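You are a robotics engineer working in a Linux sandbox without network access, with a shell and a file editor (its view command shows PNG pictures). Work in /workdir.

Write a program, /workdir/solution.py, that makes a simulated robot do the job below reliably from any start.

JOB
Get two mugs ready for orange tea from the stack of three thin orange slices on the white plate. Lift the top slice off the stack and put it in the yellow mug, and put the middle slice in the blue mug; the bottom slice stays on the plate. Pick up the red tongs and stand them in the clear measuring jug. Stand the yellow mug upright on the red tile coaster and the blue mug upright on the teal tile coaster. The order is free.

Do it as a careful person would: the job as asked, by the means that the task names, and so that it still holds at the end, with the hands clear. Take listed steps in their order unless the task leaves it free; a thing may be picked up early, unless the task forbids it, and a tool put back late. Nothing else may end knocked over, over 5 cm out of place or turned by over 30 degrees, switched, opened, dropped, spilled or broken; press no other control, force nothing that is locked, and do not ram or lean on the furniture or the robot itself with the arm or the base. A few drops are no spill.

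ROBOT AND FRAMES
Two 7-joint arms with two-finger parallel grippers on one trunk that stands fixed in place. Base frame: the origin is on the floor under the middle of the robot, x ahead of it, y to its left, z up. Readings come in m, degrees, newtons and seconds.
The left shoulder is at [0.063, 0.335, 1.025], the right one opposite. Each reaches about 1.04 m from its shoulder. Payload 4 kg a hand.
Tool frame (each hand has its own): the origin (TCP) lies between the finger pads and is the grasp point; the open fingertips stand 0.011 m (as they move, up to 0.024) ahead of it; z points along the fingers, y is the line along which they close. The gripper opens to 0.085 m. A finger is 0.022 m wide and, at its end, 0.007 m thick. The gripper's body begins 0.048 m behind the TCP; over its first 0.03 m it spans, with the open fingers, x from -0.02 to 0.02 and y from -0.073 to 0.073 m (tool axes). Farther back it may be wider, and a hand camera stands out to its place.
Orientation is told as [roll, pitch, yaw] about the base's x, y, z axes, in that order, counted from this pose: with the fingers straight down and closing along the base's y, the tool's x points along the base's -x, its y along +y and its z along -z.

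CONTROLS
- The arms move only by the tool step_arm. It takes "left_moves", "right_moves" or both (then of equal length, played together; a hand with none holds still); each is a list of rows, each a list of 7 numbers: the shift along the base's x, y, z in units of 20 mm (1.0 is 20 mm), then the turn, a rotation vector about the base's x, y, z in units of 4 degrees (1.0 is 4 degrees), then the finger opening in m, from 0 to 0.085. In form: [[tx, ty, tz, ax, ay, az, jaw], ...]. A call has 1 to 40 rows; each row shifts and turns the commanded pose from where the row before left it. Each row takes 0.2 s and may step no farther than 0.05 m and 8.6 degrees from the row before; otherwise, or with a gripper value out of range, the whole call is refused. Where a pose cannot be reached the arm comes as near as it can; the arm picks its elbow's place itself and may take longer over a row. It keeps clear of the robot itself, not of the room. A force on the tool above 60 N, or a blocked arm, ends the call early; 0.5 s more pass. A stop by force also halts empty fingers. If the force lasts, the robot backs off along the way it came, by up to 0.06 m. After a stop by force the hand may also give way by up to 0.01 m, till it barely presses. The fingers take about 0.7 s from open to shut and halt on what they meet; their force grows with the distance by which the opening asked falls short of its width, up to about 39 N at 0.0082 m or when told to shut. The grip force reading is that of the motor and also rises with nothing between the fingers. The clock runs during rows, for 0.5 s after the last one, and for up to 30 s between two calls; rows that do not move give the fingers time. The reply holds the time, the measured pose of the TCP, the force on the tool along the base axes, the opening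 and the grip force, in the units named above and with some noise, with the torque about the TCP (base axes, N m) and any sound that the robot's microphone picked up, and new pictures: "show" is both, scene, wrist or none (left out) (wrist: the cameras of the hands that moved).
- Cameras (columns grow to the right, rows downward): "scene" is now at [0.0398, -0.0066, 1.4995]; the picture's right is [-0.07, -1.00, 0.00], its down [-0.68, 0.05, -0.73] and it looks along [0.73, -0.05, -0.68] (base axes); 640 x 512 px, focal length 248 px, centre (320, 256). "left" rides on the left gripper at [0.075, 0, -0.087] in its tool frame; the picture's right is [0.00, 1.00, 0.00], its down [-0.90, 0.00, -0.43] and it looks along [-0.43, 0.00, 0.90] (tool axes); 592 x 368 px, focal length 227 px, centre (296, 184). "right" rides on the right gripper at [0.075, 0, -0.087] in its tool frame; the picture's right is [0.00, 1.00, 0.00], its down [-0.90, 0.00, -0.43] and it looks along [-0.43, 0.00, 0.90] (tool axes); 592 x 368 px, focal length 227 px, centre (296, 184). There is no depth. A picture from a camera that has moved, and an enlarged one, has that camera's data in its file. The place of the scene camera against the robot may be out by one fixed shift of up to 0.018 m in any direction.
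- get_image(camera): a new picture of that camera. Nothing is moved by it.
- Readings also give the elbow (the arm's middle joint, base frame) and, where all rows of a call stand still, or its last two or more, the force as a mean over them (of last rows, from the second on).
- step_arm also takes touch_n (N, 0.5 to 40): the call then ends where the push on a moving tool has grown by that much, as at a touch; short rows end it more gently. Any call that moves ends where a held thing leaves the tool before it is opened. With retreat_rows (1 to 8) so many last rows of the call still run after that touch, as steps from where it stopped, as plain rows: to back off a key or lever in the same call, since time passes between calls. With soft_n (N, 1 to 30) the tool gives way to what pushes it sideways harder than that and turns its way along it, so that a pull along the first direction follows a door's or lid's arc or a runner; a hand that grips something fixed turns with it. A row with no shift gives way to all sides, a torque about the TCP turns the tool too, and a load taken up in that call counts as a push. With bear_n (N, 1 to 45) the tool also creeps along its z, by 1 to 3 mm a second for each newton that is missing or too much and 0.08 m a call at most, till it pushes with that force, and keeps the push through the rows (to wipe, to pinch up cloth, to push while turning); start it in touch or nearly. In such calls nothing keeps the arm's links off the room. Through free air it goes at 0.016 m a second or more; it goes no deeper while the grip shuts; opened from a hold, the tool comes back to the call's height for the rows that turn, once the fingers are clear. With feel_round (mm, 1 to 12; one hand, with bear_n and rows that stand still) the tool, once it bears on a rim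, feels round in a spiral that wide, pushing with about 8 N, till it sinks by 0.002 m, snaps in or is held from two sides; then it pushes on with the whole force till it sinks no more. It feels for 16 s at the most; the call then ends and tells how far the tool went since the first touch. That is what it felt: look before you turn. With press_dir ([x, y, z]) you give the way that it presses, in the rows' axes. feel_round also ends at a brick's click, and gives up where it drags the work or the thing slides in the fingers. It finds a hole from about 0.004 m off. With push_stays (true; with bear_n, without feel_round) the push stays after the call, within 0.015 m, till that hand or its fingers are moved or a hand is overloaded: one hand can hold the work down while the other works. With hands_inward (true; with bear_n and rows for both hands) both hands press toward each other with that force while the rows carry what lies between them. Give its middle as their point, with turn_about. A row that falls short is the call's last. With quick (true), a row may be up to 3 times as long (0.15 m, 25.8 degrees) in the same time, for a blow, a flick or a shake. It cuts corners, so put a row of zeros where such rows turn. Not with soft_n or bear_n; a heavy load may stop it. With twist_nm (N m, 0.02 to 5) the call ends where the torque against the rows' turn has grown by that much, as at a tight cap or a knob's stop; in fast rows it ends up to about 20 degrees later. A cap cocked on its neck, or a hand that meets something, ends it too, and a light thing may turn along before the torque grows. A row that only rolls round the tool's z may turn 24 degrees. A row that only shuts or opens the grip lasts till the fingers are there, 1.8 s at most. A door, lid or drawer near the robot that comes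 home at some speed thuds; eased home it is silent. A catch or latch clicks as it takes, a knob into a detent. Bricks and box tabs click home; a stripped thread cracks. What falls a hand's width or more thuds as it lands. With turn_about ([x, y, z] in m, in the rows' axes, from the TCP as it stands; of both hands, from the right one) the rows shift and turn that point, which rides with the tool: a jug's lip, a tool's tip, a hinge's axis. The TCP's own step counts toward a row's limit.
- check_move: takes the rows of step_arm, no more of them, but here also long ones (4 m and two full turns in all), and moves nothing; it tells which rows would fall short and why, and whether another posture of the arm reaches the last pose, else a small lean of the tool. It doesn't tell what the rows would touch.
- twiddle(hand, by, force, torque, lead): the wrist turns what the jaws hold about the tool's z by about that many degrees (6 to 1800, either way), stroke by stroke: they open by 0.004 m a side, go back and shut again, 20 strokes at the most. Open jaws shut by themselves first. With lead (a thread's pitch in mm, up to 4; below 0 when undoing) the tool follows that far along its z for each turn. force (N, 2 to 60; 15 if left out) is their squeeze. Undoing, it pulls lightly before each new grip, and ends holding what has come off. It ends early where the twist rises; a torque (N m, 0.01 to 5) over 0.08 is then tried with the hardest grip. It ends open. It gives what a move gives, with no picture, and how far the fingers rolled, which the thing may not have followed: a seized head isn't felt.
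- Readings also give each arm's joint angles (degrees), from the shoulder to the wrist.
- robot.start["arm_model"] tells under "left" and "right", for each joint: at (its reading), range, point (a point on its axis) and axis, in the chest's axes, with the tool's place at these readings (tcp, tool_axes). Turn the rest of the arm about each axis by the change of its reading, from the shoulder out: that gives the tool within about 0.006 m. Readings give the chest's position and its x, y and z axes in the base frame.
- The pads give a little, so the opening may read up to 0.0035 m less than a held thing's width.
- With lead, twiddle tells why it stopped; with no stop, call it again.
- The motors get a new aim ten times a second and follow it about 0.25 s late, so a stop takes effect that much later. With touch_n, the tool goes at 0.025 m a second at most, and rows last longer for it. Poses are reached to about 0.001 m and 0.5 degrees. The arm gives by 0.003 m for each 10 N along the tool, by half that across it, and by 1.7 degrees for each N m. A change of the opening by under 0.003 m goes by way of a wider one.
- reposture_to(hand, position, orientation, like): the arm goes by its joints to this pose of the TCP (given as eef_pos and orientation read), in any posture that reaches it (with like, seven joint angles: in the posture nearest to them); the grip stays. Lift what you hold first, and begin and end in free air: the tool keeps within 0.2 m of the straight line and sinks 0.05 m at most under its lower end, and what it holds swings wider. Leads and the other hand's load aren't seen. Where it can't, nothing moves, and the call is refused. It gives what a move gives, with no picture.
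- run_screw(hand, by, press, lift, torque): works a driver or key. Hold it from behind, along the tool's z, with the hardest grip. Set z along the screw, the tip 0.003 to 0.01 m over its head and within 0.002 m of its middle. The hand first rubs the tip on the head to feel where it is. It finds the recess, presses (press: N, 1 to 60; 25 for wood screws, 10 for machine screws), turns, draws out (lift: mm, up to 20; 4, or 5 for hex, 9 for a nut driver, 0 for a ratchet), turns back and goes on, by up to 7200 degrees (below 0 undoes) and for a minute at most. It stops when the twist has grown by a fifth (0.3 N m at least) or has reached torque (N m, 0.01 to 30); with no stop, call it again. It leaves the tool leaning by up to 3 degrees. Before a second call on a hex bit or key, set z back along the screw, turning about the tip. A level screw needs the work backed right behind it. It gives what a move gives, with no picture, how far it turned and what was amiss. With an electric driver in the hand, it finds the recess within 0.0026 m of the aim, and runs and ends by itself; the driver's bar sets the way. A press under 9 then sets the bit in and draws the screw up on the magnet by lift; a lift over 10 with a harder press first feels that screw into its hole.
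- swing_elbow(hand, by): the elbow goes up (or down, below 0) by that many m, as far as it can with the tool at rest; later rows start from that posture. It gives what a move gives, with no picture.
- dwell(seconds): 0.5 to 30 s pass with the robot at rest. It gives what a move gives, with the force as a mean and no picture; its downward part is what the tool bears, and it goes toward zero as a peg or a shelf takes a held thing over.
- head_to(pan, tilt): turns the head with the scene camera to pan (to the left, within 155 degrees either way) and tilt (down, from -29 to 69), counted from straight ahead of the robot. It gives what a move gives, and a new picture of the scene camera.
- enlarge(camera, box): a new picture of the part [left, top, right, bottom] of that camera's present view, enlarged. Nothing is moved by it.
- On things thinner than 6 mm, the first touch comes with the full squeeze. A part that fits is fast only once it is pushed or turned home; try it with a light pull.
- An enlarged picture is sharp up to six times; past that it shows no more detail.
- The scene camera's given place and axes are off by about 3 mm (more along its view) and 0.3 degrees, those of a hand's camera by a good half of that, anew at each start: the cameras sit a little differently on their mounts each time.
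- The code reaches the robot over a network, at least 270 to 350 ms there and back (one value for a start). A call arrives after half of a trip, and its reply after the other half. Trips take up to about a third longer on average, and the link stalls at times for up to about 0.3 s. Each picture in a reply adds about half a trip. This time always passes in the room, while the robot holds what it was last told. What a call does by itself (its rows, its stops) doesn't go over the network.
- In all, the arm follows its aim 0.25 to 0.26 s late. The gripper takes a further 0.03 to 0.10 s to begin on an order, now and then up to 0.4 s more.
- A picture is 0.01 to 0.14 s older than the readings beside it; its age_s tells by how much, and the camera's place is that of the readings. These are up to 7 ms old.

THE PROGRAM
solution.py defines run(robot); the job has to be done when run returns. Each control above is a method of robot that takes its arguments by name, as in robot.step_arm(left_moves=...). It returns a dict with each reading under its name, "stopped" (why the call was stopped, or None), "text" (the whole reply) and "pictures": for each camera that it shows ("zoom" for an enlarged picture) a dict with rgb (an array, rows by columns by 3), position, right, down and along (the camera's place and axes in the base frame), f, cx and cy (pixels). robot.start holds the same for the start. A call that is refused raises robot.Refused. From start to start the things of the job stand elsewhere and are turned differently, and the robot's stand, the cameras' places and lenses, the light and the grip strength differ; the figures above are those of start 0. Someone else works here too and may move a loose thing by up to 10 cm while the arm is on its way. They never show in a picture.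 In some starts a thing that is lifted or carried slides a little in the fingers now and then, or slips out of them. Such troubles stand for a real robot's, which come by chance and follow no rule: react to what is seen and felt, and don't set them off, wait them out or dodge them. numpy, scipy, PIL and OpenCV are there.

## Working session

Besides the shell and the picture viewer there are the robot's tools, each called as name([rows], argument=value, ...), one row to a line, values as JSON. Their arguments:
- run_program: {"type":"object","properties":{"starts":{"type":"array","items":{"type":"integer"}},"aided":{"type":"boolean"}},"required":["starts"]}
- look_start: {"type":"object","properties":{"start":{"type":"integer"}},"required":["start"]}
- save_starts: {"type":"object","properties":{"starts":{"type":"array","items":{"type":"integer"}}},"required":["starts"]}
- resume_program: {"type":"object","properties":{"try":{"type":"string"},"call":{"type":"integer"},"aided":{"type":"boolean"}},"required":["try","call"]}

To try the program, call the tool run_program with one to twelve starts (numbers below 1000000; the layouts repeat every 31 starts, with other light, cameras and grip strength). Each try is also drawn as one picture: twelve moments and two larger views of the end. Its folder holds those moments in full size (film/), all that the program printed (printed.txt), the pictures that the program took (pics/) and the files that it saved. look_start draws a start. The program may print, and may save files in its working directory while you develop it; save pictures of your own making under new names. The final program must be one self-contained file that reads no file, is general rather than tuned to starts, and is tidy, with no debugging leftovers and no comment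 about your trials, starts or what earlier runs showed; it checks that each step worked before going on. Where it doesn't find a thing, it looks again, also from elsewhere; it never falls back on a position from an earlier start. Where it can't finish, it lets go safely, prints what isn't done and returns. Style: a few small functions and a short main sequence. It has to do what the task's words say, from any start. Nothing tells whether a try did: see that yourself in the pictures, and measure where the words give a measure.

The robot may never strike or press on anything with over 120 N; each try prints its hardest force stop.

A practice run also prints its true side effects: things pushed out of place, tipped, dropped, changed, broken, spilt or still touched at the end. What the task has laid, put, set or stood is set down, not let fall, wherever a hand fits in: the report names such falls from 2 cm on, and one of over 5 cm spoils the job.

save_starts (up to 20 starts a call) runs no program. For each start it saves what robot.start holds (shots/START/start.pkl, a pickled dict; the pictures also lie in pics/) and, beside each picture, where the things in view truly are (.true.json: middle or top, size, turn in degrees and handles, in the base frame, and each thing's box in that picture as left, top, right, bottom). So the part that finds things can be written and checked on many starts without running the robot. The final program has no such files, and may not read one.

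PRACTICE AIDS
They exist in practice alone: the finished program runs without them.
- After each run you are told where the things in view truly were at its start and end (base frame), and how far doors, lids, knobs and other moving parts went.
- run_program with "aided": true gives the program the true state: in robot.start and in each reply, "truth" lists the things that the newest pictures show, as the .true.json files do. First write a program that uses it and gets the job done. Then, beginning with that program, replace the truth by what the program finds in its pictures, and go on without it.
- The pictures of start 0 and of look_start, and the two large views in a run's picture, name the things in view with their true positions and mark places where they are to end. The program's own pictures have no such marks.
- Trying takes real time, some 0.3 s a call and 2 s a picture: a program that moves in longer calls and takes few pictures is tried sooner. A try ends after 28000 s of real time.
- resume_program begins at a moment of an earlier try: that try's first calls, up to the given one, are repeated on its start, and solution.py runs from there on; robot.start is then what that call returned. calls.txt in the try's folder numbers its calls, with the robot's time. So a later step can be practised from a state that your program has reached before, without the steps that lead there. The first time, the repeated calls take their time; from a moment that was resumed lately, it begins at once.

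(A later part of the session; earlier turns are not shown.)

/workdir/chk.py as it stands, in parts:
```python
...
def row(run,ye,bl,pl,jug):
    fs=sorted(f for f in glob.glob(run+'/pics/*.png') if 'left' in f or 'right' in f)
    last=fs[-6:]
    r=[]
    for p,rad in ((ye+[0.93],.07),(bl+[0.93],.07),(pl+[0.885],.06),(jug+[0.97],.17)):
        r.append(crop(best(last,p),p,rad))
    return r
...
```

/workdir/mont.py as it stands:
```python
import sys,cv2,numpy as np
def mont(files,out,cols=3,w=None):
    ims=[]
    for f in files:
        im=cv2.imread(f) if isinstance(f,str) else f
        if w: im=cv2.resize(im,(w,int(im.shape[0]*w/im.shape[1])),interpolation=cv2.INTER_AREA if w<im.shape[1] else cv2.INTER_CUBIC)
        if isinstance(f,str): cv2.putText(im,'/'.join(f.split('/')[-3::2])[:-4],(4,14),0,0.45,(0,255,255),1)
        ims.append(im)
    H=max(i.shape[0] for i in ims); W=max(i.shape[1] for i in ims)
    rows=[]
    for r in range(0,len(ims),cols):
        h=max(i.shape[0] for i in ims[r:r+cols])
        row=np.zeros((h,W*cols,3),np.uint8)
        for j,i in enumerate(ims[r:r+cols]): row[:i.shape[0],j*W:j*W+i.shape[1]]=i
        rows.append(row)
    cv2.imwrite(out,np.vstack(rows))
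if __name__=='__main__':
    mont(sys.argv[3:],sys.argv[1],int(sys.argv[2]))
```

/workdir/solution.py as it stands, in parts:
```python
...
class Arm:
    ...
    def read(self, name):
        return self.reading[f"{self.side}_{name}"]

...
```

View /workdir/v/m2.png

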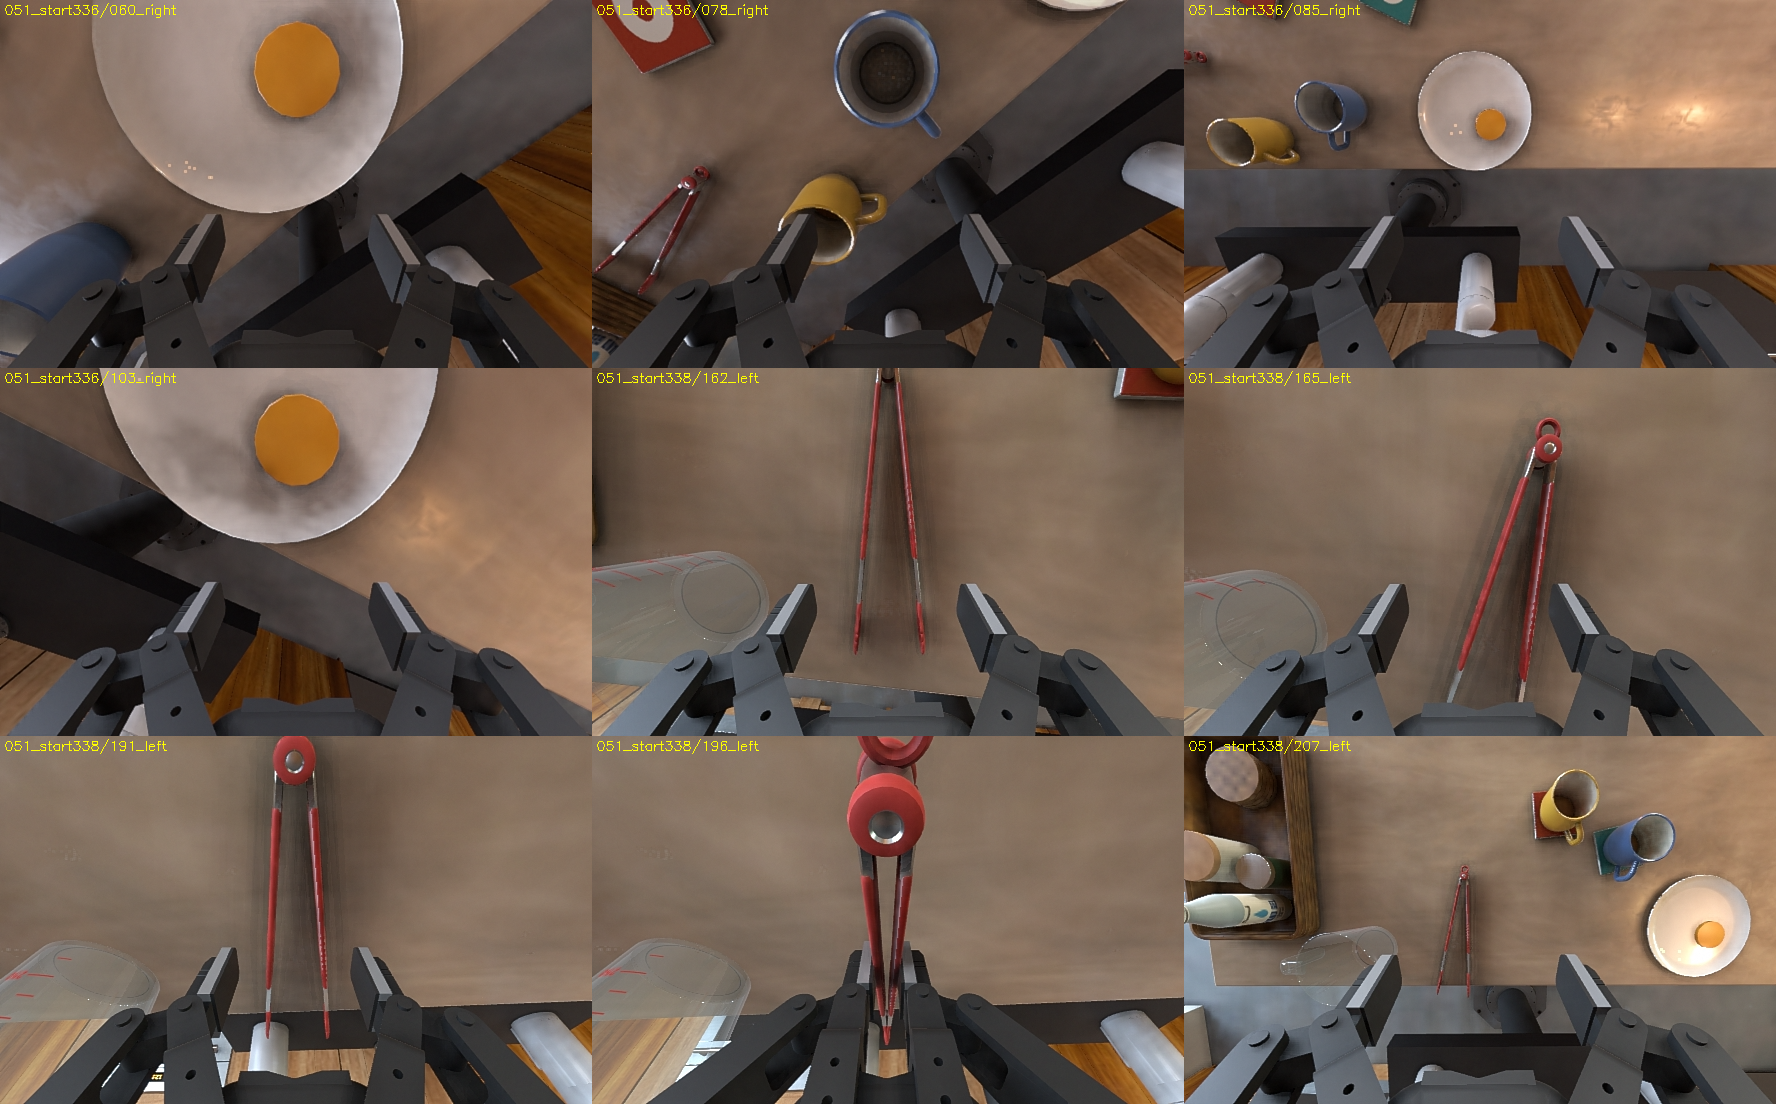

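run_program(starts=[346,347,348,349,350,351,352,353,354,355,356,358])

```text
start 346: the program ran to its end; ended at 429 s after 154 calls; force stops 0; side effects: none; picture: runs/052_start346/film.png
truly, at the start (base frame, m): orange slice middle [0.498, -0.31, 0.9], turned 90.0 degrees; mug middle [0.5, 0.131, 0.92], turned -93.0 degrees; orange slice middle [0.498, -0.31, 0.892], turned 90.0 degrees; mug middle [0.435, -0.032, 0.92], turned -93.0 degrees; tongs middle [0.749, 0.283, 0.89], turned -159.0 degrees; measuring jug middle [0.478, 0.328, 0.947], turned -54.0 degrees; tile coaster middle [0.806, -0.075, 0.879], turned 175.0 degrees; tile coaster middle [0.741, -0.233, 0.879], turned -92.0 degrees; fruit plate middle [0.515, -0.28, 0.884], turned 90.0 degrees; orange slice middle [0.498, -0.31, 0.884], turned 90.0 degrees
truly, at the end (base frame, m): mug middle [0.794, -0.092, 0.928], turned -125.0 degrees; mug middle [0.73, -0.248, 0.928], turned -121.0 degrees; tongs middle [0.489, 0.312, 1.006], turned -74.0 degrees; measuring jug middle [0.478, 0.328, 0.947], turned -54.0 degrees; tile coaster middle [0.806, -0.075, 0.879], turned 175.0 degrees; tile coaster middle [0.741, -0.233, 0.879], turned -92.0 degrees; coffee bag middle [0.62, -0.94, 0.937], turned 75.0 degrees; repellent bottle middle [0.58, 0.685, 0.953], turned 16.0 degrees; candle jar lid middle [0.675, 0.67, 0.97], turned 90.0 degrees; hand gel bottle middle [0.585, 0.61, 0.975], turned -18.0 degrees; citronella candle jar middle [0.675, 0.67, 0.925], turned 90.0 degrees; tea tin lid middle [0.652, 0.59, 0.948], turned 90.0 degrees; tea tin middle [0.652, 0.59, 0.914], turned 90.0 degrees; rattan tray middle [0.72, 0.64, 0.902], turned -180.0 degrees
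truly, parts that move: plate drawer slides from 0 (shut) to 425 (open) mm: 0 at the start, 0 to 0 on the way, 0 at the end; linen top drawer slides from 0 (shut) to 425 (open) mm: 0 at the start, 0 to 0 on the way, 0 at the end
Not done: nothing

start 347: the program ran to its end; ended at 687 s after 241 calls; force stops 0; side effects: none; picture: runs/052_start347/film.png
truly, at the start (base frame, m): orange slice middle [0.56, -0.461, 0.9], turned 90.0 degrees; mug middle [0.511, -0.052, 0.92], turned -70.0 degrees; orange slice middle [0.56, -0.461, 0.892], turned 90.0 degrees; mug middle [0.477, -0.231, 0.92], turned -44.0 degrees; tongs middle [0.748, 0.238, 0.89], turned 177.0 degrees; measuring jug middle [0.52, 0.136, 0.947], turned -89.0 degrees; tile coaster middle [0.677, -0.241, 0.879], turned 55.0 degrees; tile coaster middle [0.844, -0.119, 0.879], turned 34.0 degrees
truly, at the end (base frame, m): mug middle [0.683, -0.258, 0.928], turned -74.0 degrees; mug middle [0.861, -0.121, 0.928], turned -4.0 degrees; tongs middle [0.778, 0.169, 0.912], turned -176.0 degrees; measuring jug middle [0.52, 0.136, 0.947], turned -89.0 degrees; tile coaster middle [0.677, -0.241, 0.879], turned 55.0 degrees; tile coaster middle [0.844, -0.119, 0.879], turned 34.0 degrees; coffee bag middle [0.62, -0.99, 0.937], turned 75.0 degrees; repellent bottle middle [0.58, 0.635, 0.953], turned 16.0 degrees; candle jar lid middle [0.675, 0.62, 0.97], turned 90.0 degrees; hand gel bottle middle [0.585, 0.56, 0.975], turned -18.0 degrees; citronella candle jar middle [0.675, 0.62, 0.925], turned 90.0 degrees; tea tin lid middle [0.652, 0.54, 0.948], turned 90.0 degrees
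truly, parts that move: cutlery top drawer slides from 0 (shut) to 425 (open) mm: 0 at the start, 0 to 0 on the way, 0 at the end; plate drawer slides from 0 (shut) to 425 (open) mm: 0 at the start, 0 to 0 on the way, 0 at the end
Trouble: the slice is not between the fingers.
Trouble: the right arm fell short or was stopped: stopped in row 9 (right hand): the held thing left the tool; the commanded pose is now the measured one.
Trouble: the blue mug has slid down in the fingers.
Trouble: the left arm fell short or was stopped: stopped in row 14 (left hand): the held thing left the tool; the commanded pose is now the measured one.
Not done: the tongs in the jug

start 348: the program ran to its end; ended at 437 s after 154 calls; force stops 0; side effects: none; picture: runs/052_start348/film.png
truly, at the start (base frame, m): orange slice middle [0.56, -0.452, 0.9], turned 90.0 degrees; mug middle [0.454, 0.057, 0.92], turned 14.0 degrees; orange slice middle [0.56, -0.452, 0.892], turned 90.0 degrees; mug middle [0.507, -0.169, 0.92], turned -132.0 degrees; tongs middle [0.64, -0.043, 0.89], turned 176.0 degrees; measuring jug middle [0.54, 0.381, 0.947], turned -91.0 degrees; tile coaster middle [0.734, 0.064, 0.879], turned 170.0 degrees; tile coaster middle [0.681, -0.18, 0.879], turned -4.0 degrees
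truly, at the end (base frame, m): orange slice middle [0.733, 0.064, 0.893], turned 92.0 degrees; mug middle [0.751, 0.068, 0.928], turned 14.0 degrees; mug middle [0.667, -0.193, 0.928], turned -131.0 degrees; tongs middle [0.569, 0.377, 1.006], turned -56.0 degrees; measuring jug middle [0.54, 0.382, 0.947], turned -91.0 degrees; tile coaster middle [0.734, 0.064, 0.879], turned 170.0 degrees; tile coaster middle [0.681, -0.18, 0.879], turned -4.0 degrees; coffee bag middle [0.62, -0.94, 0.937], turned 75.0 degrees; repellent bottle middle [0.58, 0.685, 0.953], turned 16.0 degrees; candle jar lid middle [0.675, 0.67, 0.97], turned 90.0 degrees; hand gel bottle middle [0.585, 0.61, 0.975], turned -18.0 degrees; citronella candle jar middle [0.675, 0.67, 0.925], turned 90.0 degrees; tea tin lid middle [0.652, 0.59, 0.948], turned 90.0 degrees; tea tin middle [0.652, 0.59, 0.914], turned 90.0 degrees; rattan tray middle [0.72, 0.64, 0.902], turned -180.0 degrees
truly, parts that move: cutlery top drawer slides from 0 (shut) to 425 (open) mm: 0 at the start, 0 to 0 on the way, 0 at the end; plate drawer slides from 0 (shut) to 425 (open) mm: 0 at the start, 0 to 0 on the way, 0 at the end
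Not done: nothing

start 349: the program ran to its end; ended at 443 s after 154 calls; force stops 0; side effects: none; picture: runs/052_start349/film.png
truly, at the start (base frame, m): orange slice middle [0.503, -0.41, 0.9], turned 90.0 degrees; mug middle [0.45, 0.008, 0.92], turned 90.0 degrees; orange slice middle [0.503, -0.41, 0.892], turned 90.0 degrees; mug middle [0.49, -0.137, 0.92], turned -114.0 degrees; tongs middle [0.788, 0.313, 0.89], turned -154.0 degrees; measuring jug middle [0.466, 0.187, 0.947], turned 75.0 degrees; tile coaster middle [0.818, -0.044, 0.879], turned -116.0 degrees; tile coaster middle [0.659, -0.042, 0.879], turned 32.0 degrees; fruit plate middle [0.52, -0.38, 0.884], turned 90.0 degrees; orange slice middle [0.503, -0.41, 0.884], turned 90.0 degrees
truly, at the end (base frame, m): orange slice middle [0.817, -0.042, 0.893], turned 47.0 degrees; mug middle [0.828, -0.029, 0.928], turned 50.0 degrees; orange slice middle [0.66, -0.044, 0.893], turned 95.0 degrees; mug middle [0.653, -0.06, 0.928], turned -110.0 degrees; tongs middle [0.47, 0.207, 1.006], turned 51.0 degrees; measuring jug middle [0.466, 0.187, 0.947], turned 75.0 degrees; tile coaster middle [0.818, -0.044, 0.879], turned -116.0 degrees; tile coaster middle [0.659, -0.042, 0.879], turned 32.0 degrees; coffee bag middle [0.62, -1.04, 0.937], turned 75.0 degrees; repellent bottle middle [0.58, 0.585, 0.953], turned 16.0 degrees; candle jar lid middle [0.675, 0.57, 0.97], turned 90.0 degrees; hand gel bottle middle [0.585, 0.51, 0.975], turned -18.0 degrees; citronella candle jar middle [0.675, 0.57, 0.925], turned 90.0 degrees
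truly, parts that move: plate drawer slides from 0 (shut) to 425 (open) mm: 0 at the start, 0 to 0 on the way, 0 at the end; cutlery top drawer slides from 0 (shut) to 425 (open) mm: 0 at the start, 0 to 0 on the way, 0 at the end
Not done: nothing

start 350: the program ran to its end; ended at 437 s after 154 calls; force stops 0; side effects: none; picture: runs/052_start350/film.png
truly, at the start (base frame, m): orange slice middle [0.56, -0.264, 0.9], turned 90.0 degrees; mug middle [0.506, 0.269, 0.92], turned 176.0 degrees; orange slice middle [0.56, -0.264, 0.892], turned 90.0 degrees; mug middle [0.502, 0.018, 0.92], turned -17.0 degrees; tongs middle [0.735, 0.322, 0.89], turned 5.0 degrees; measuring jug middle [0.474, 0.435, 0.947], turned 90.0 degrees; tile coaster middle [0.857, -0.066, 0.879], turned -50.0 degrees; tile coaster middle [0.798, 0.098, 0.879], turned 37.0 degrees; fruit plate middle [0.577, -0.234, 0.884], turned 90.0 degrees; orange slice middle [0.56, -0.264, 0.884], turned 90.0 degrees
truly, at the end (base frame, m): mug middle [0.839, -0.063, 0.928], turned 172.0 degrees; orange slice middle [0.796, 0.098, 0.893], turned 93.0 degrees; mug middle [0.813, 0.093, 0.928], turned -14.0 degrees; tongs middle [0.489, 0.458, 1.008], turned -90.0 degrees; measuring jug middle [0.474, 0.435, 0.947], turned 90.0 degrees; tile coaster middle [0.857, -0.066, 0.879], turned -50.0 degrees; tile coaster middle [0.798, 0.098, 0.879], turned 37.0 degrees; coffee bag middle [0.62, -0.94, 0.937], turned 75.0 degrees; repellent bottle middle [0.58, 0.685, 0.953], turned 16.0 degrees; candle jar lid middle [0.675, 0.67, 0.97], turned 90.0 degrees; hand gel bottle middle [0.585, 0.61, 0.975], turned -18.0 degrees; citronella candle jar middle [0.675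, 0.67, 0.925], turned 90.0 degrees; tea tin lid middle [0.652, 0.59, 0.948], turned 90.0 degrees; tea tin middle [0.652, 0.59, 0.914], turned 90.0 degrees; rattan tray middle [0.72, 0.64, 0.902], turned -180.0 degrees
truly, parts that move: plate drawer slides from 0 (shut) to 425 (open) mm: 0 at the start, 0 to 0 on the way, 0 at the end; linen top drawer slides from 0 (shut) to 425 (open) mm: 0 at the start, 0 to 0 on the way, 0 at the end
Not done: nothing

start 351: the program ran to its end; ended at 430 s after 154 calls; force stops 0; side effects: none; picture: runs/052_start351/film.png
truly, at the start (base frame, m): orange slice middle [0.56, -0.48, 0.9], turned 90.0 degrees; mug middle [0.549, 0.06, 0.92], turned -167.0 degrees; orange slice middle [0.56, -0.48, 0.892], turned 90.0 degrees; mug middle [0.542, -0.278, 0.92], turned -170.0 degrees; tongs middle [0.739, 0.147, 0.89], turned -47.0 degrees; measuring jug middle [0.503, 0.266, 0.947], turned 70.0 degrees; tile coaster middle [0.611, -0.125, 0.879], turned -93.0 degrees; tile coaster middle [0.769, -0.468, 0.879], turned 156.0 degrees
truly, at the end (base frame, m): mug middle [0.594, -0.128, 0.928], turned -171.0 degrees; mug middle [0.754, -0.468, 0.928], turned -178.0 degrees; tongs middle [0.527, 0.28, 1.008], turned -114.0 degrees; measuring jug middle [0.503, 0.266, 0.947], turned 70.0 degrees; tile coaster middle [0.611, -0.125, 0.879], turned -93.0 degrees; tile coaster middle [0.769, -0.468, 0.879], turned 156.0 degrees; coffee bag middle [0.62, -1.04, 0.937], turned 75.0 degrees; repellent bottle middle [0.58, 0.585, 0.953], turned 16.0 degrees; candle jar lid middle [0.675, 0.57, 0.97], turned 90.0 degrees; hand gel bottle middle [0.585, 0.51, 0.975], turned -18.0 degrees; citronella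 candle jar middle [0.675, 0.57, 0.925], turned 90.0 degrees
truly, parts that move: cutlery top drawer slides from 0 (shut) to 425 (open) mm: 0 at the start, 0 to 0 on the way, 0 at the end; plate drawer slides from 0 (shut) to 425 (open) mm: 0 at the start, 0 to 0 on the way, 0 at the end; linen top drawer slides from 0 (shut) to 425 (open) mm: 0 at the start, 0 to 0 on the way, 0 at the end
Not done: nothing

start 352: the program ran to its end; ended at 452 s after 158 calls; force stops 0; side effects: none; picture: runs/052_start352/film.png
truly, at the start (base frame, m): orange slice middle [0.652, -0.36, 0.9], turned 90.0 degrees; mug middle [0.468, 0.12, 0.92], turned -163.0 degrees; orange slice middle [0.652, -0.36, 0.892], turned 90.0 degrees; mug middle [0.553, -0.1, 0.92], turned 128.0 degrees; tongs middle [0.792, 0.147, 0.89], turned 95.0 degrees; measuring jug middle [0.57, 0.299, 0.947], turned -137.0 degrees; tile coaster middle [0.897, 0.127, 0.879], turned 106.0 degrees; tile coaster middle [0.93, -0.009, 0.879], turned -56.0 degrees
truly, at the end (base frame, m): orange slice middle [0.897, 0.127, 0.893], turned 96.0 degrees; mug middle [0.879, 0.128, 0.928], turned 177.0 degrees; mug middle [0.935, 0.005, 0.928], turned 68.0 degrees; tongs middle [0.612, 0.297, 1.006], turned -43.0 degrees; measuring jug middle [0.569, 0.3, 0.947], turned -137.0 degrees; tile coaster middle [0.897, 0.127, 0.879], turned 106.0 degrees; tile coaster middle [0.93, -0.009, 0.879], turned -56.0 degrees; coffee bag middle [0.62, -0.99, 0.937], turned 75.0 degrees; repellent bottle middle [0.58, 0.635, 0.953], turned 16.0 degrees; candle jar lid middle [0.675, 0.62, 0.97], turned 90.0 degrees; hand gel bottle middle [0.585, 0.56, 0.975], turned -18.0 degrees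; citronella candle jar middle [0.675, 0.62, 0.925], turned 90.0 degrees; tea tin lid middle [0.652, 0.54, 0.948], turned 90.0 degrees
truly, parts that move: plate drawer slides from 0 (shut) to 425 (open) mm: 0 at the start, 0 to 0 on the way, 0 at the end; cutlery top drawer slides from 0 (shut) to 425 (open) mm: 0 at the start, 0 to 0 on the way, 0 at the end; linen top drawer slides from 0 (shut) to 425 (open) mm: 0 at the start, 0 to 0 on the way, 0 at the end
Trouble: the right arm fell short or was stopped: stopped in row 9 (right hand): the held thing left the tool; the commanded pose is now the measured one.
Not done: nothing

start 353: the program ran to its end; ended at 429 s after 154 calls; force stops 0; side effects: none; picture: runs/052_start353/film.png
truly, at the start (base frame, m): orange slice middle [0.515, -0.36, 0.9], turned 90.0 degrees; mug middle [0.478, 0.142, 0.92], turned -89.0 degrees; orange slice middle [0.515, -0.36, 0.892], turned 90.0 degrees; mug middle [0.543, -0.09, 0.92], turned -162.0 degrees; tongs middle [0.73, 0.268, 0.89], turned -53.0 degrees; measuring jug middle [0.47, 0.345, 0.947], turned -110.0 degrees; tile coaster middle [0.843, 0.063, 0.879], turned -4.0 degrees; tile coaster middle [0.768, -0.114, 0.879], turned 76.0 degrees; fruit plate middle [0.532, -0.33, 0.884], turned 90.0 degrees; orange slice middle [0.515, -0.36, 0.884], turned 90.0 degrees
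truly, at the end (base frame, m): orange slice middle [0.84, 0.063, 0.893], turned 38.0 degrees; mug middle [0.827, 0.05, 0.928], turned -136.0 degrees; mug middle [0.75, -0.119, 0.928], turned -167.0 degrees; tongs middle [0.47, 0.319, 1.009], turned 105.0 degrees; measuring jug middle [0.47, 0.345, 0.947], turned -110.0 degrees; tile coaster middle [0.843, 0.063, 0.879], turned -4.0 degrees; tile coaster middle [0.768, -0.114, 0.879], turned 76.0 degrees; coffee bag middle [0.62, -0.99, 0.937], turned 75.0 degrees; repellent bottle middle [0.58, 0.635, 0.953], turned 16.0 degrees; candle jar lid middle [0.675, 0.62, 0.97], turned 90.0 degrees; hand gel bottle middle [0.585, 0.56, 0.975], turned -18.0 degrees; citronella candle jar middle [0.675, 0.62, 0.925], turned 90.0 degrees; tea tin lid middle [0.652, 0.54, 0.948], turned 90.0 degrees
truly, parts that move: plate drawer slides from 0 (shut) to 425 (open) mm: 0 at the start, 0 to 0 on the way, 0 at the end; cutlery top drawer slides from 0 (shut) to 425 (open) mm: 0 at the start, 0 to 0 on the way, 0 at the end; linen top drawer slides from 0 (shut) to 425 (open) mm: 0 at the start, 0 to 0 on the way, 0 at the end
Not done: nothing

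start 354: the program ran to its end; ended at 530 s after 186 calls; force stops 0; side effects: none; picture: runs/052_start354/film.png
truly, at the start (base frame, m): orange slice middle [0.494, -0.41, 0.9], turned 90.0 degrees; mug middle [0.473, 0.079, 0.92], turned -127.0 degrees; orange slice middle [0.494, -0.41, 0.892], turned 90.0 degrees; mug middle [0.446, -0.142, 0.92], turned -93.0 degrees; tongs middle [0.669, 0.25, 0.89], turned -69.0 degrees; measuring jug middle [0.481, 0.281, 0.947], turned -138.0 degrees; tile coaster middle [0.755, 0.038, 0.879], turned -124.0 degrees; tile coaster middle [0.567, -0.096, 0.879], turned 178.0 degrees; fruit plate middle [0.511, -0.38, 0.884], turned 90.0 degrees
truly, at the end (base frame, m): orange slice middle [0.755, 0.041, 0.893], turned 63.0 degrees; mug middle [0.739, 0.033, 0.928], turned -155.0 degrees; mug middle [0.57, -0.116, 0.928], turned -90.0 degrees; tongs middle [0.487, 0.251, 1.008], turned 105.0 degrees; measuring jug middle [0.481, 0.281, 0.947], turned -138.0 degrees; tile coaster middle [0.755, 0.038, 0.879], turned -124.0 degrees; tile coaster middle [0.567, -0.096, 0.879], turned 178.0 degrees; coffee bag middle [0.62, -1.04, 0.937], turned 75.0 degrees; repellent bottle middle [0.58, 0.585, 0.953], turned 16.0 degrees; candle jar lid middle [0.675, 0.57, 0.97], turned 90.0 degrees; hand gel bottle middle [0.585, 0.51, 0.975], turned -18.0 degrees; citronella candle jar middle [0.675, 0.57, 0.925], turned 90.0 degrees
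truly, parts that move: plate drawer slides from 0 (shut) to 425 (open) mm: 0 at the start, 0 to 0 on the way, 0 at the end; cutlery top drawer slides from 0 (shut) to 425 (open) mm: 0 at the start, 0 to 0 on the way, 0 at the end
Trouble: the right arm fell short or was stopped: stopped in row 24 (right hand): the held thing left the tool; the commanded pose is now the measured one.
Not done: nothing

start 355: the program ran to its end; ended at 709 s after 249 calls; force stops 0; side effects: none; picture: runs/052_start355/film.png
truly, at the start (base frame, m): orange slice middle [0.717, -0.41, 0.9], turned 90.0 degrees; mug middle [0.511, -0.016, 0.92], turned -24.0 degrees; orange slice middle [0.717, -0.41, 0.892], turned 90.0 degrees; mug middle [0.674, -0.111, 0.92], turned 89.0 degrees; tongs middle [0.891, 0.092, 0.89], turned -70.0 degrees; measuring jug middle [0.653, 0.291, 0.947], turned 58.0 degrees; tile coaster middle [0.708, 0.081, 0.879], turned 91.0 degrees; tile coaster middle [0.944, -0.138, 0.879], turned 144.0 degrees
truly, at the end (base frame, m): mug middle [0.722, 0.07, 0.928], turned -36.0 degrees; mug middle [0.951, -0.128, 0.928], turned 38.0 degrees; tongs middle [0.684, 0.263, 1.012], turned -173.0 degrees; measuring jug middle [0.653, 0.291, 0.947], turned 58.0 degrees; tile coaster middle [0.708, 0.081, 0.879], turned 91.0 degrees; tile coaster middle [0.944, -0.138, 0.879], turned 144.0 degrees; coffee bag middle [0.62, -1.04, 0.937], turned 75.0 degrees; repellent bottle middle [0.58, 0.585, 0.953], turned 16.0 degrees; candle jar lid middle [0.675, 0.57, 0.97], turned 90.0 degrees; hand gel bottle middle [0.585, 0.51, 0.975], turned -18.0 degrees; citronella candle jar middle [0.675, 0.57, 0.925], turned 90.0 degrees
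truly, parts that move: plate drawer slides from 0 (shut) to 425 (open) mm: 0 at the start, 0 to 0 on the way, 0 at the end; cutlery top drawer slides from 0 (shut) to 425 (open) mm: 0 at the start, 0 to 0 on the way, 0 at the end
Trouble: the right arm fell short or was stopped: stopped in row 5 (right hand): the held thing left the tool; the commanded pose is now the measured one.
Trouble: the right arm fell short or was stopped: stopped in row 28 (right hand): the held thing left the tool; the commanded pose is now the measured one.
Trouble: the yellow mug has slid down in the fingers.
Not done: nothing

start 356: the program ran to its end; ended at 433 s after 154 calls; force stops 0; side effects: none; picture: runs/052_start356/film.png
truly, at the start (base frame, m): orange slice middle [0.56, -0.332, 0.9], turned 90.0 degrees; mug middle [0.532, 0.154, 0.92], turned -7.0 degrees; orange slice middle [0.56, -0.332, 0.892], turned 90.0 degrees; mug middle [0.446, -0.081, 0.92], turned -87.0 degrees; tongs middle [0.718, 0.426, 0.89], turned 107.0 degrees; measuring jug middle [0.517, 0.408, 0.947], turned -71.0 degrees; tile coaster middle [0.77, 0.092, 0.879], turned -48.0 degrees; tile coaster middle [0.857, -0.055, 0.879], turned -162.0 degrees
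truly, at the end (base frame, m): orange slice middle [0.768, 0.093, 0.893], turned 104.0 degrees; mug middle [0.785, 0.094, 0.928], turned 4.0 degrees; mug middle [0.838, -0.062, 0.928], turned -155.0 degrees; tongs middle [0.514, 0.382, 1.009], turned 114.0 degrees; measuring jug middle [0.517, 0.408, 0.947], turned -70.0 degrees; tile coaster middle [0.77, 0.092, 0.879], turned -48.0 degrees; tile coaster middle [0.857, -0.055, 0.879], turned -162.0 degrees; repellent bottle middle [0.58, 0.735, 0.953], turned 16.0 degrees; coffee bag middle [0.62, -0.89, 0.937], turned 75.0 degrees; hand gel bottle middle [0.585, 0.66, 0.975], turned -18.0 degrees; candle jar lid middle [0.675, 0.72, 0.97], turned 90.0 degrees; citronella candle jar middle [0.675, 0.72, 0.925], turned 90.0 degrees; tea tin lid middle [0.652, 0.64, 0.948], turned 90.0 degrees; tea tin middle [0.652, 0.64, 0.914], turned 90.0 degrees; rattan tray middle [0.72, 0.69, 0.902], turned -180.0 degrees; wrapped papaya gift soap middle [0.79, -0.91, 0.885], turned -165.0 degrees
truly, parts that move: cutlery top drawer slides from 0 (shut) to 425 (open) mm: 0 at the start, 0 to 0 on the way, 0 at the end; plate drawer slides from 0 (shut) to 425 (open) mm: 0 at the start, 0 to 0 on the way, 0 at the end; linen top drawer slides from 0 (shut) to 425 (open) mm: 0 at the start, 0 to 0 on the way, 0 at the end
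Not done: nothing

start 358: the program ran to its end; ended at 600 s after 210 calls; force stops 0; side effects: none; picture: runs/052_start358/film.png
truly, at the start (base frame, m): orange slice middle [0.56, -0.442, 0.9], turned 90.0 degrees; mug middle [0.509, -0.049, 0.92], turned -173.0 degrees; orange slice middle [0.56, -0.442, 0.892], turned 90.0 degrees; mug middle [0.481, -0.181, 0.92], turned -96.0 degrees; tongs middle [0.825, 0.187, 0.89], turned -95.0 degrees; measuring jug middle [0.503, 0.153, 0.947], turned -146.0 degrees; tile coaster middle [0.711, 0.084, 0.879], turned 9.0 degrees; tile coaster middle [0.691, -0.052, 0.879], turned 77.0 degrees
truly, at the end (base frame, m): mug middle [0.694, 0.082, 0.928], turned -177.0 degrees; orange slice middle [0.69, -0.053, 0.893], turned 108.0 degrees; mug middle [0.694, -0.07, 0.928], turned -76.0 degrees; tongs middle [0.473, 0.174, 1.02], turned -180.0 degrees; measuring jug middle [0.503, 0.153, 0.947], turned -146.0 degrees; tile coaster middle [0.711, 0.084, 0.879], turned 10.0 degrees; tile coaster middle [0.691, -0.052, 0.879], turned 77.0 degrees; coffee bag middle [0.62, -0.99, 0.937], turned 75.0 degrees; repellent bottle middle [0.58, 0.635, 0.953], turned 16.0 degrees; candle jar lid middle [0.675, 0.62, 0.97], turned 90.0 degrees; hand gel bottle middle [0.585, 0.56, 0.975], turned -18.0 degrees; citronella candle jar middle [0.675, 0.62, 0.925], turned 90.0 degrees; tea tin lid middle [0.652, 0.54, 0.948], turned 90.0 degrees
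truly, parts that move: cutlery top drawer slides from 0 (shut) to 425 (open) mm: 0 at the start, 0 to 0 on the way, 0 at the end; plate drawer slides from 0 (shut) to 425 (open) mm: 0 at the start, 0 to 0 on the way, 0 at the end
Trouble: the tongs do not sit in the hand as planned.
Trouble: the tongs are not under the fingers.
Not done: nothing
```

```bash
cd /workdir && cp -r src src_052 && cp solution.py solution_052.py && cat > d052.txt <<'EOF'
{'runs/052_start346':([.806,-.075],[.741,-.233],[.498,-.31],[.478,.328]),
'runs/052_start347':([.677,-.241],[.844,-.119],[.56,-.461],[.52,.136]),
'runs/052_start348':([.734,.064],[.681,-.18],[.56,-.452],[.54,.382]),
'runs/052_start349':([.818,-.044],[.659,-.042],[.503,-.41],[.466,.187]),
'runs/052_start350':([.857,-.066],[.798,.098],[.56,-.264],[.474,.435]),
'runs/052_start351':([.611,-.125],[.769,-.468],[.56,-.48],[.503,.266]),
'runs/052_start352':([.897,.127],[.93,-.009],[.652,-.36],[.569,.3]),
'runs/052_start353':([.843,.063],[.768,-.114],[.515,-.36],[.47,.345]),
'runs/052_start354':([.755,.038],[.567,-.096],[.494,-.41],[.481,.281]),
'runs/052_start355':([.708,.081],[.944,-.138],[.717,-.41],[.653,.291]),
'runs/052_start356':([.77,.092],[.857,-.055],[.56,-.332],[.517,.408]),
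'runs/052_start358':([.711,.084],[.691,-.052],[.56,-.442],[.503,.153])}
EOF
cat > chk3.py <<'EOF'
import sys,numpy as np
from chk import *
D=eval(open(sys.argv[1]).read()); ims=[]
g=lambda c:(255*np.clip(c/255.*1.9,0,1)**0.8).astype(np.uint8)
for k,v in D.items():
    r=row(k,*v); ims+=[g(r[0]),g(r[1]),r[2],r[3]]
mont(ims,'v/chk_c.png',8)
EOF
python chk3.py d052.txt; R=runs/052_start347/pics; L=$(ls $R/*_left.png | tail -9); echo $L; python mont.py v/m1.png 3 $L; tail -32 runs/052_start347/calls.txt | tr '\n' ';'
```

```text
runs/052_start347/pics/260_left.png runs/052_start347/pics/263_left.png runs/052_start347/pics/265_left.png runs/052_start347/pics/270_left.png runs/052_start347/pics/279_left.png runs/052_start347/pics/280_left.png runs/052_start347/pics/281_left.png runs/052_start347/pics/285_left.png runs/052_start347/pics/286_left.png
210 593.3 s step_arm;211 595.7 s step_arm;212 600.5 s step_arm;213 603.7 s reposture_to;214 609.2 s step_arm;215 610.3 s swing_elbow;216 611.4 s step_arm;217 616.0 s step_arm;218 617.0 s step_arm;219 619.3 s step_arm;220 620.4 s step_arm;221 623.2 s step_arm;222 626.5 s step_arm;223 627.9 s step_arm;224 630.0 s step_arm;225 631.0 s step_arm;226 635.0 s step_arm;227 637.1 s step_arm;228 639.9 s step_arm;229 641.0 s step_arm;230 646.9 s step_arm;231 651.7 s reposture_to;232 656.4 s reposture_to;233 657.7 s step_arm;234 660.3 s step_arm;235 662.8 s step_arm;236 667.6 s step_arm;237 672.4 s reposture_to;238 677.1 s reposture_to;239 679.4 s step_arm;240 682.8 s step_arm;241 686.6 s step_arm;
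```

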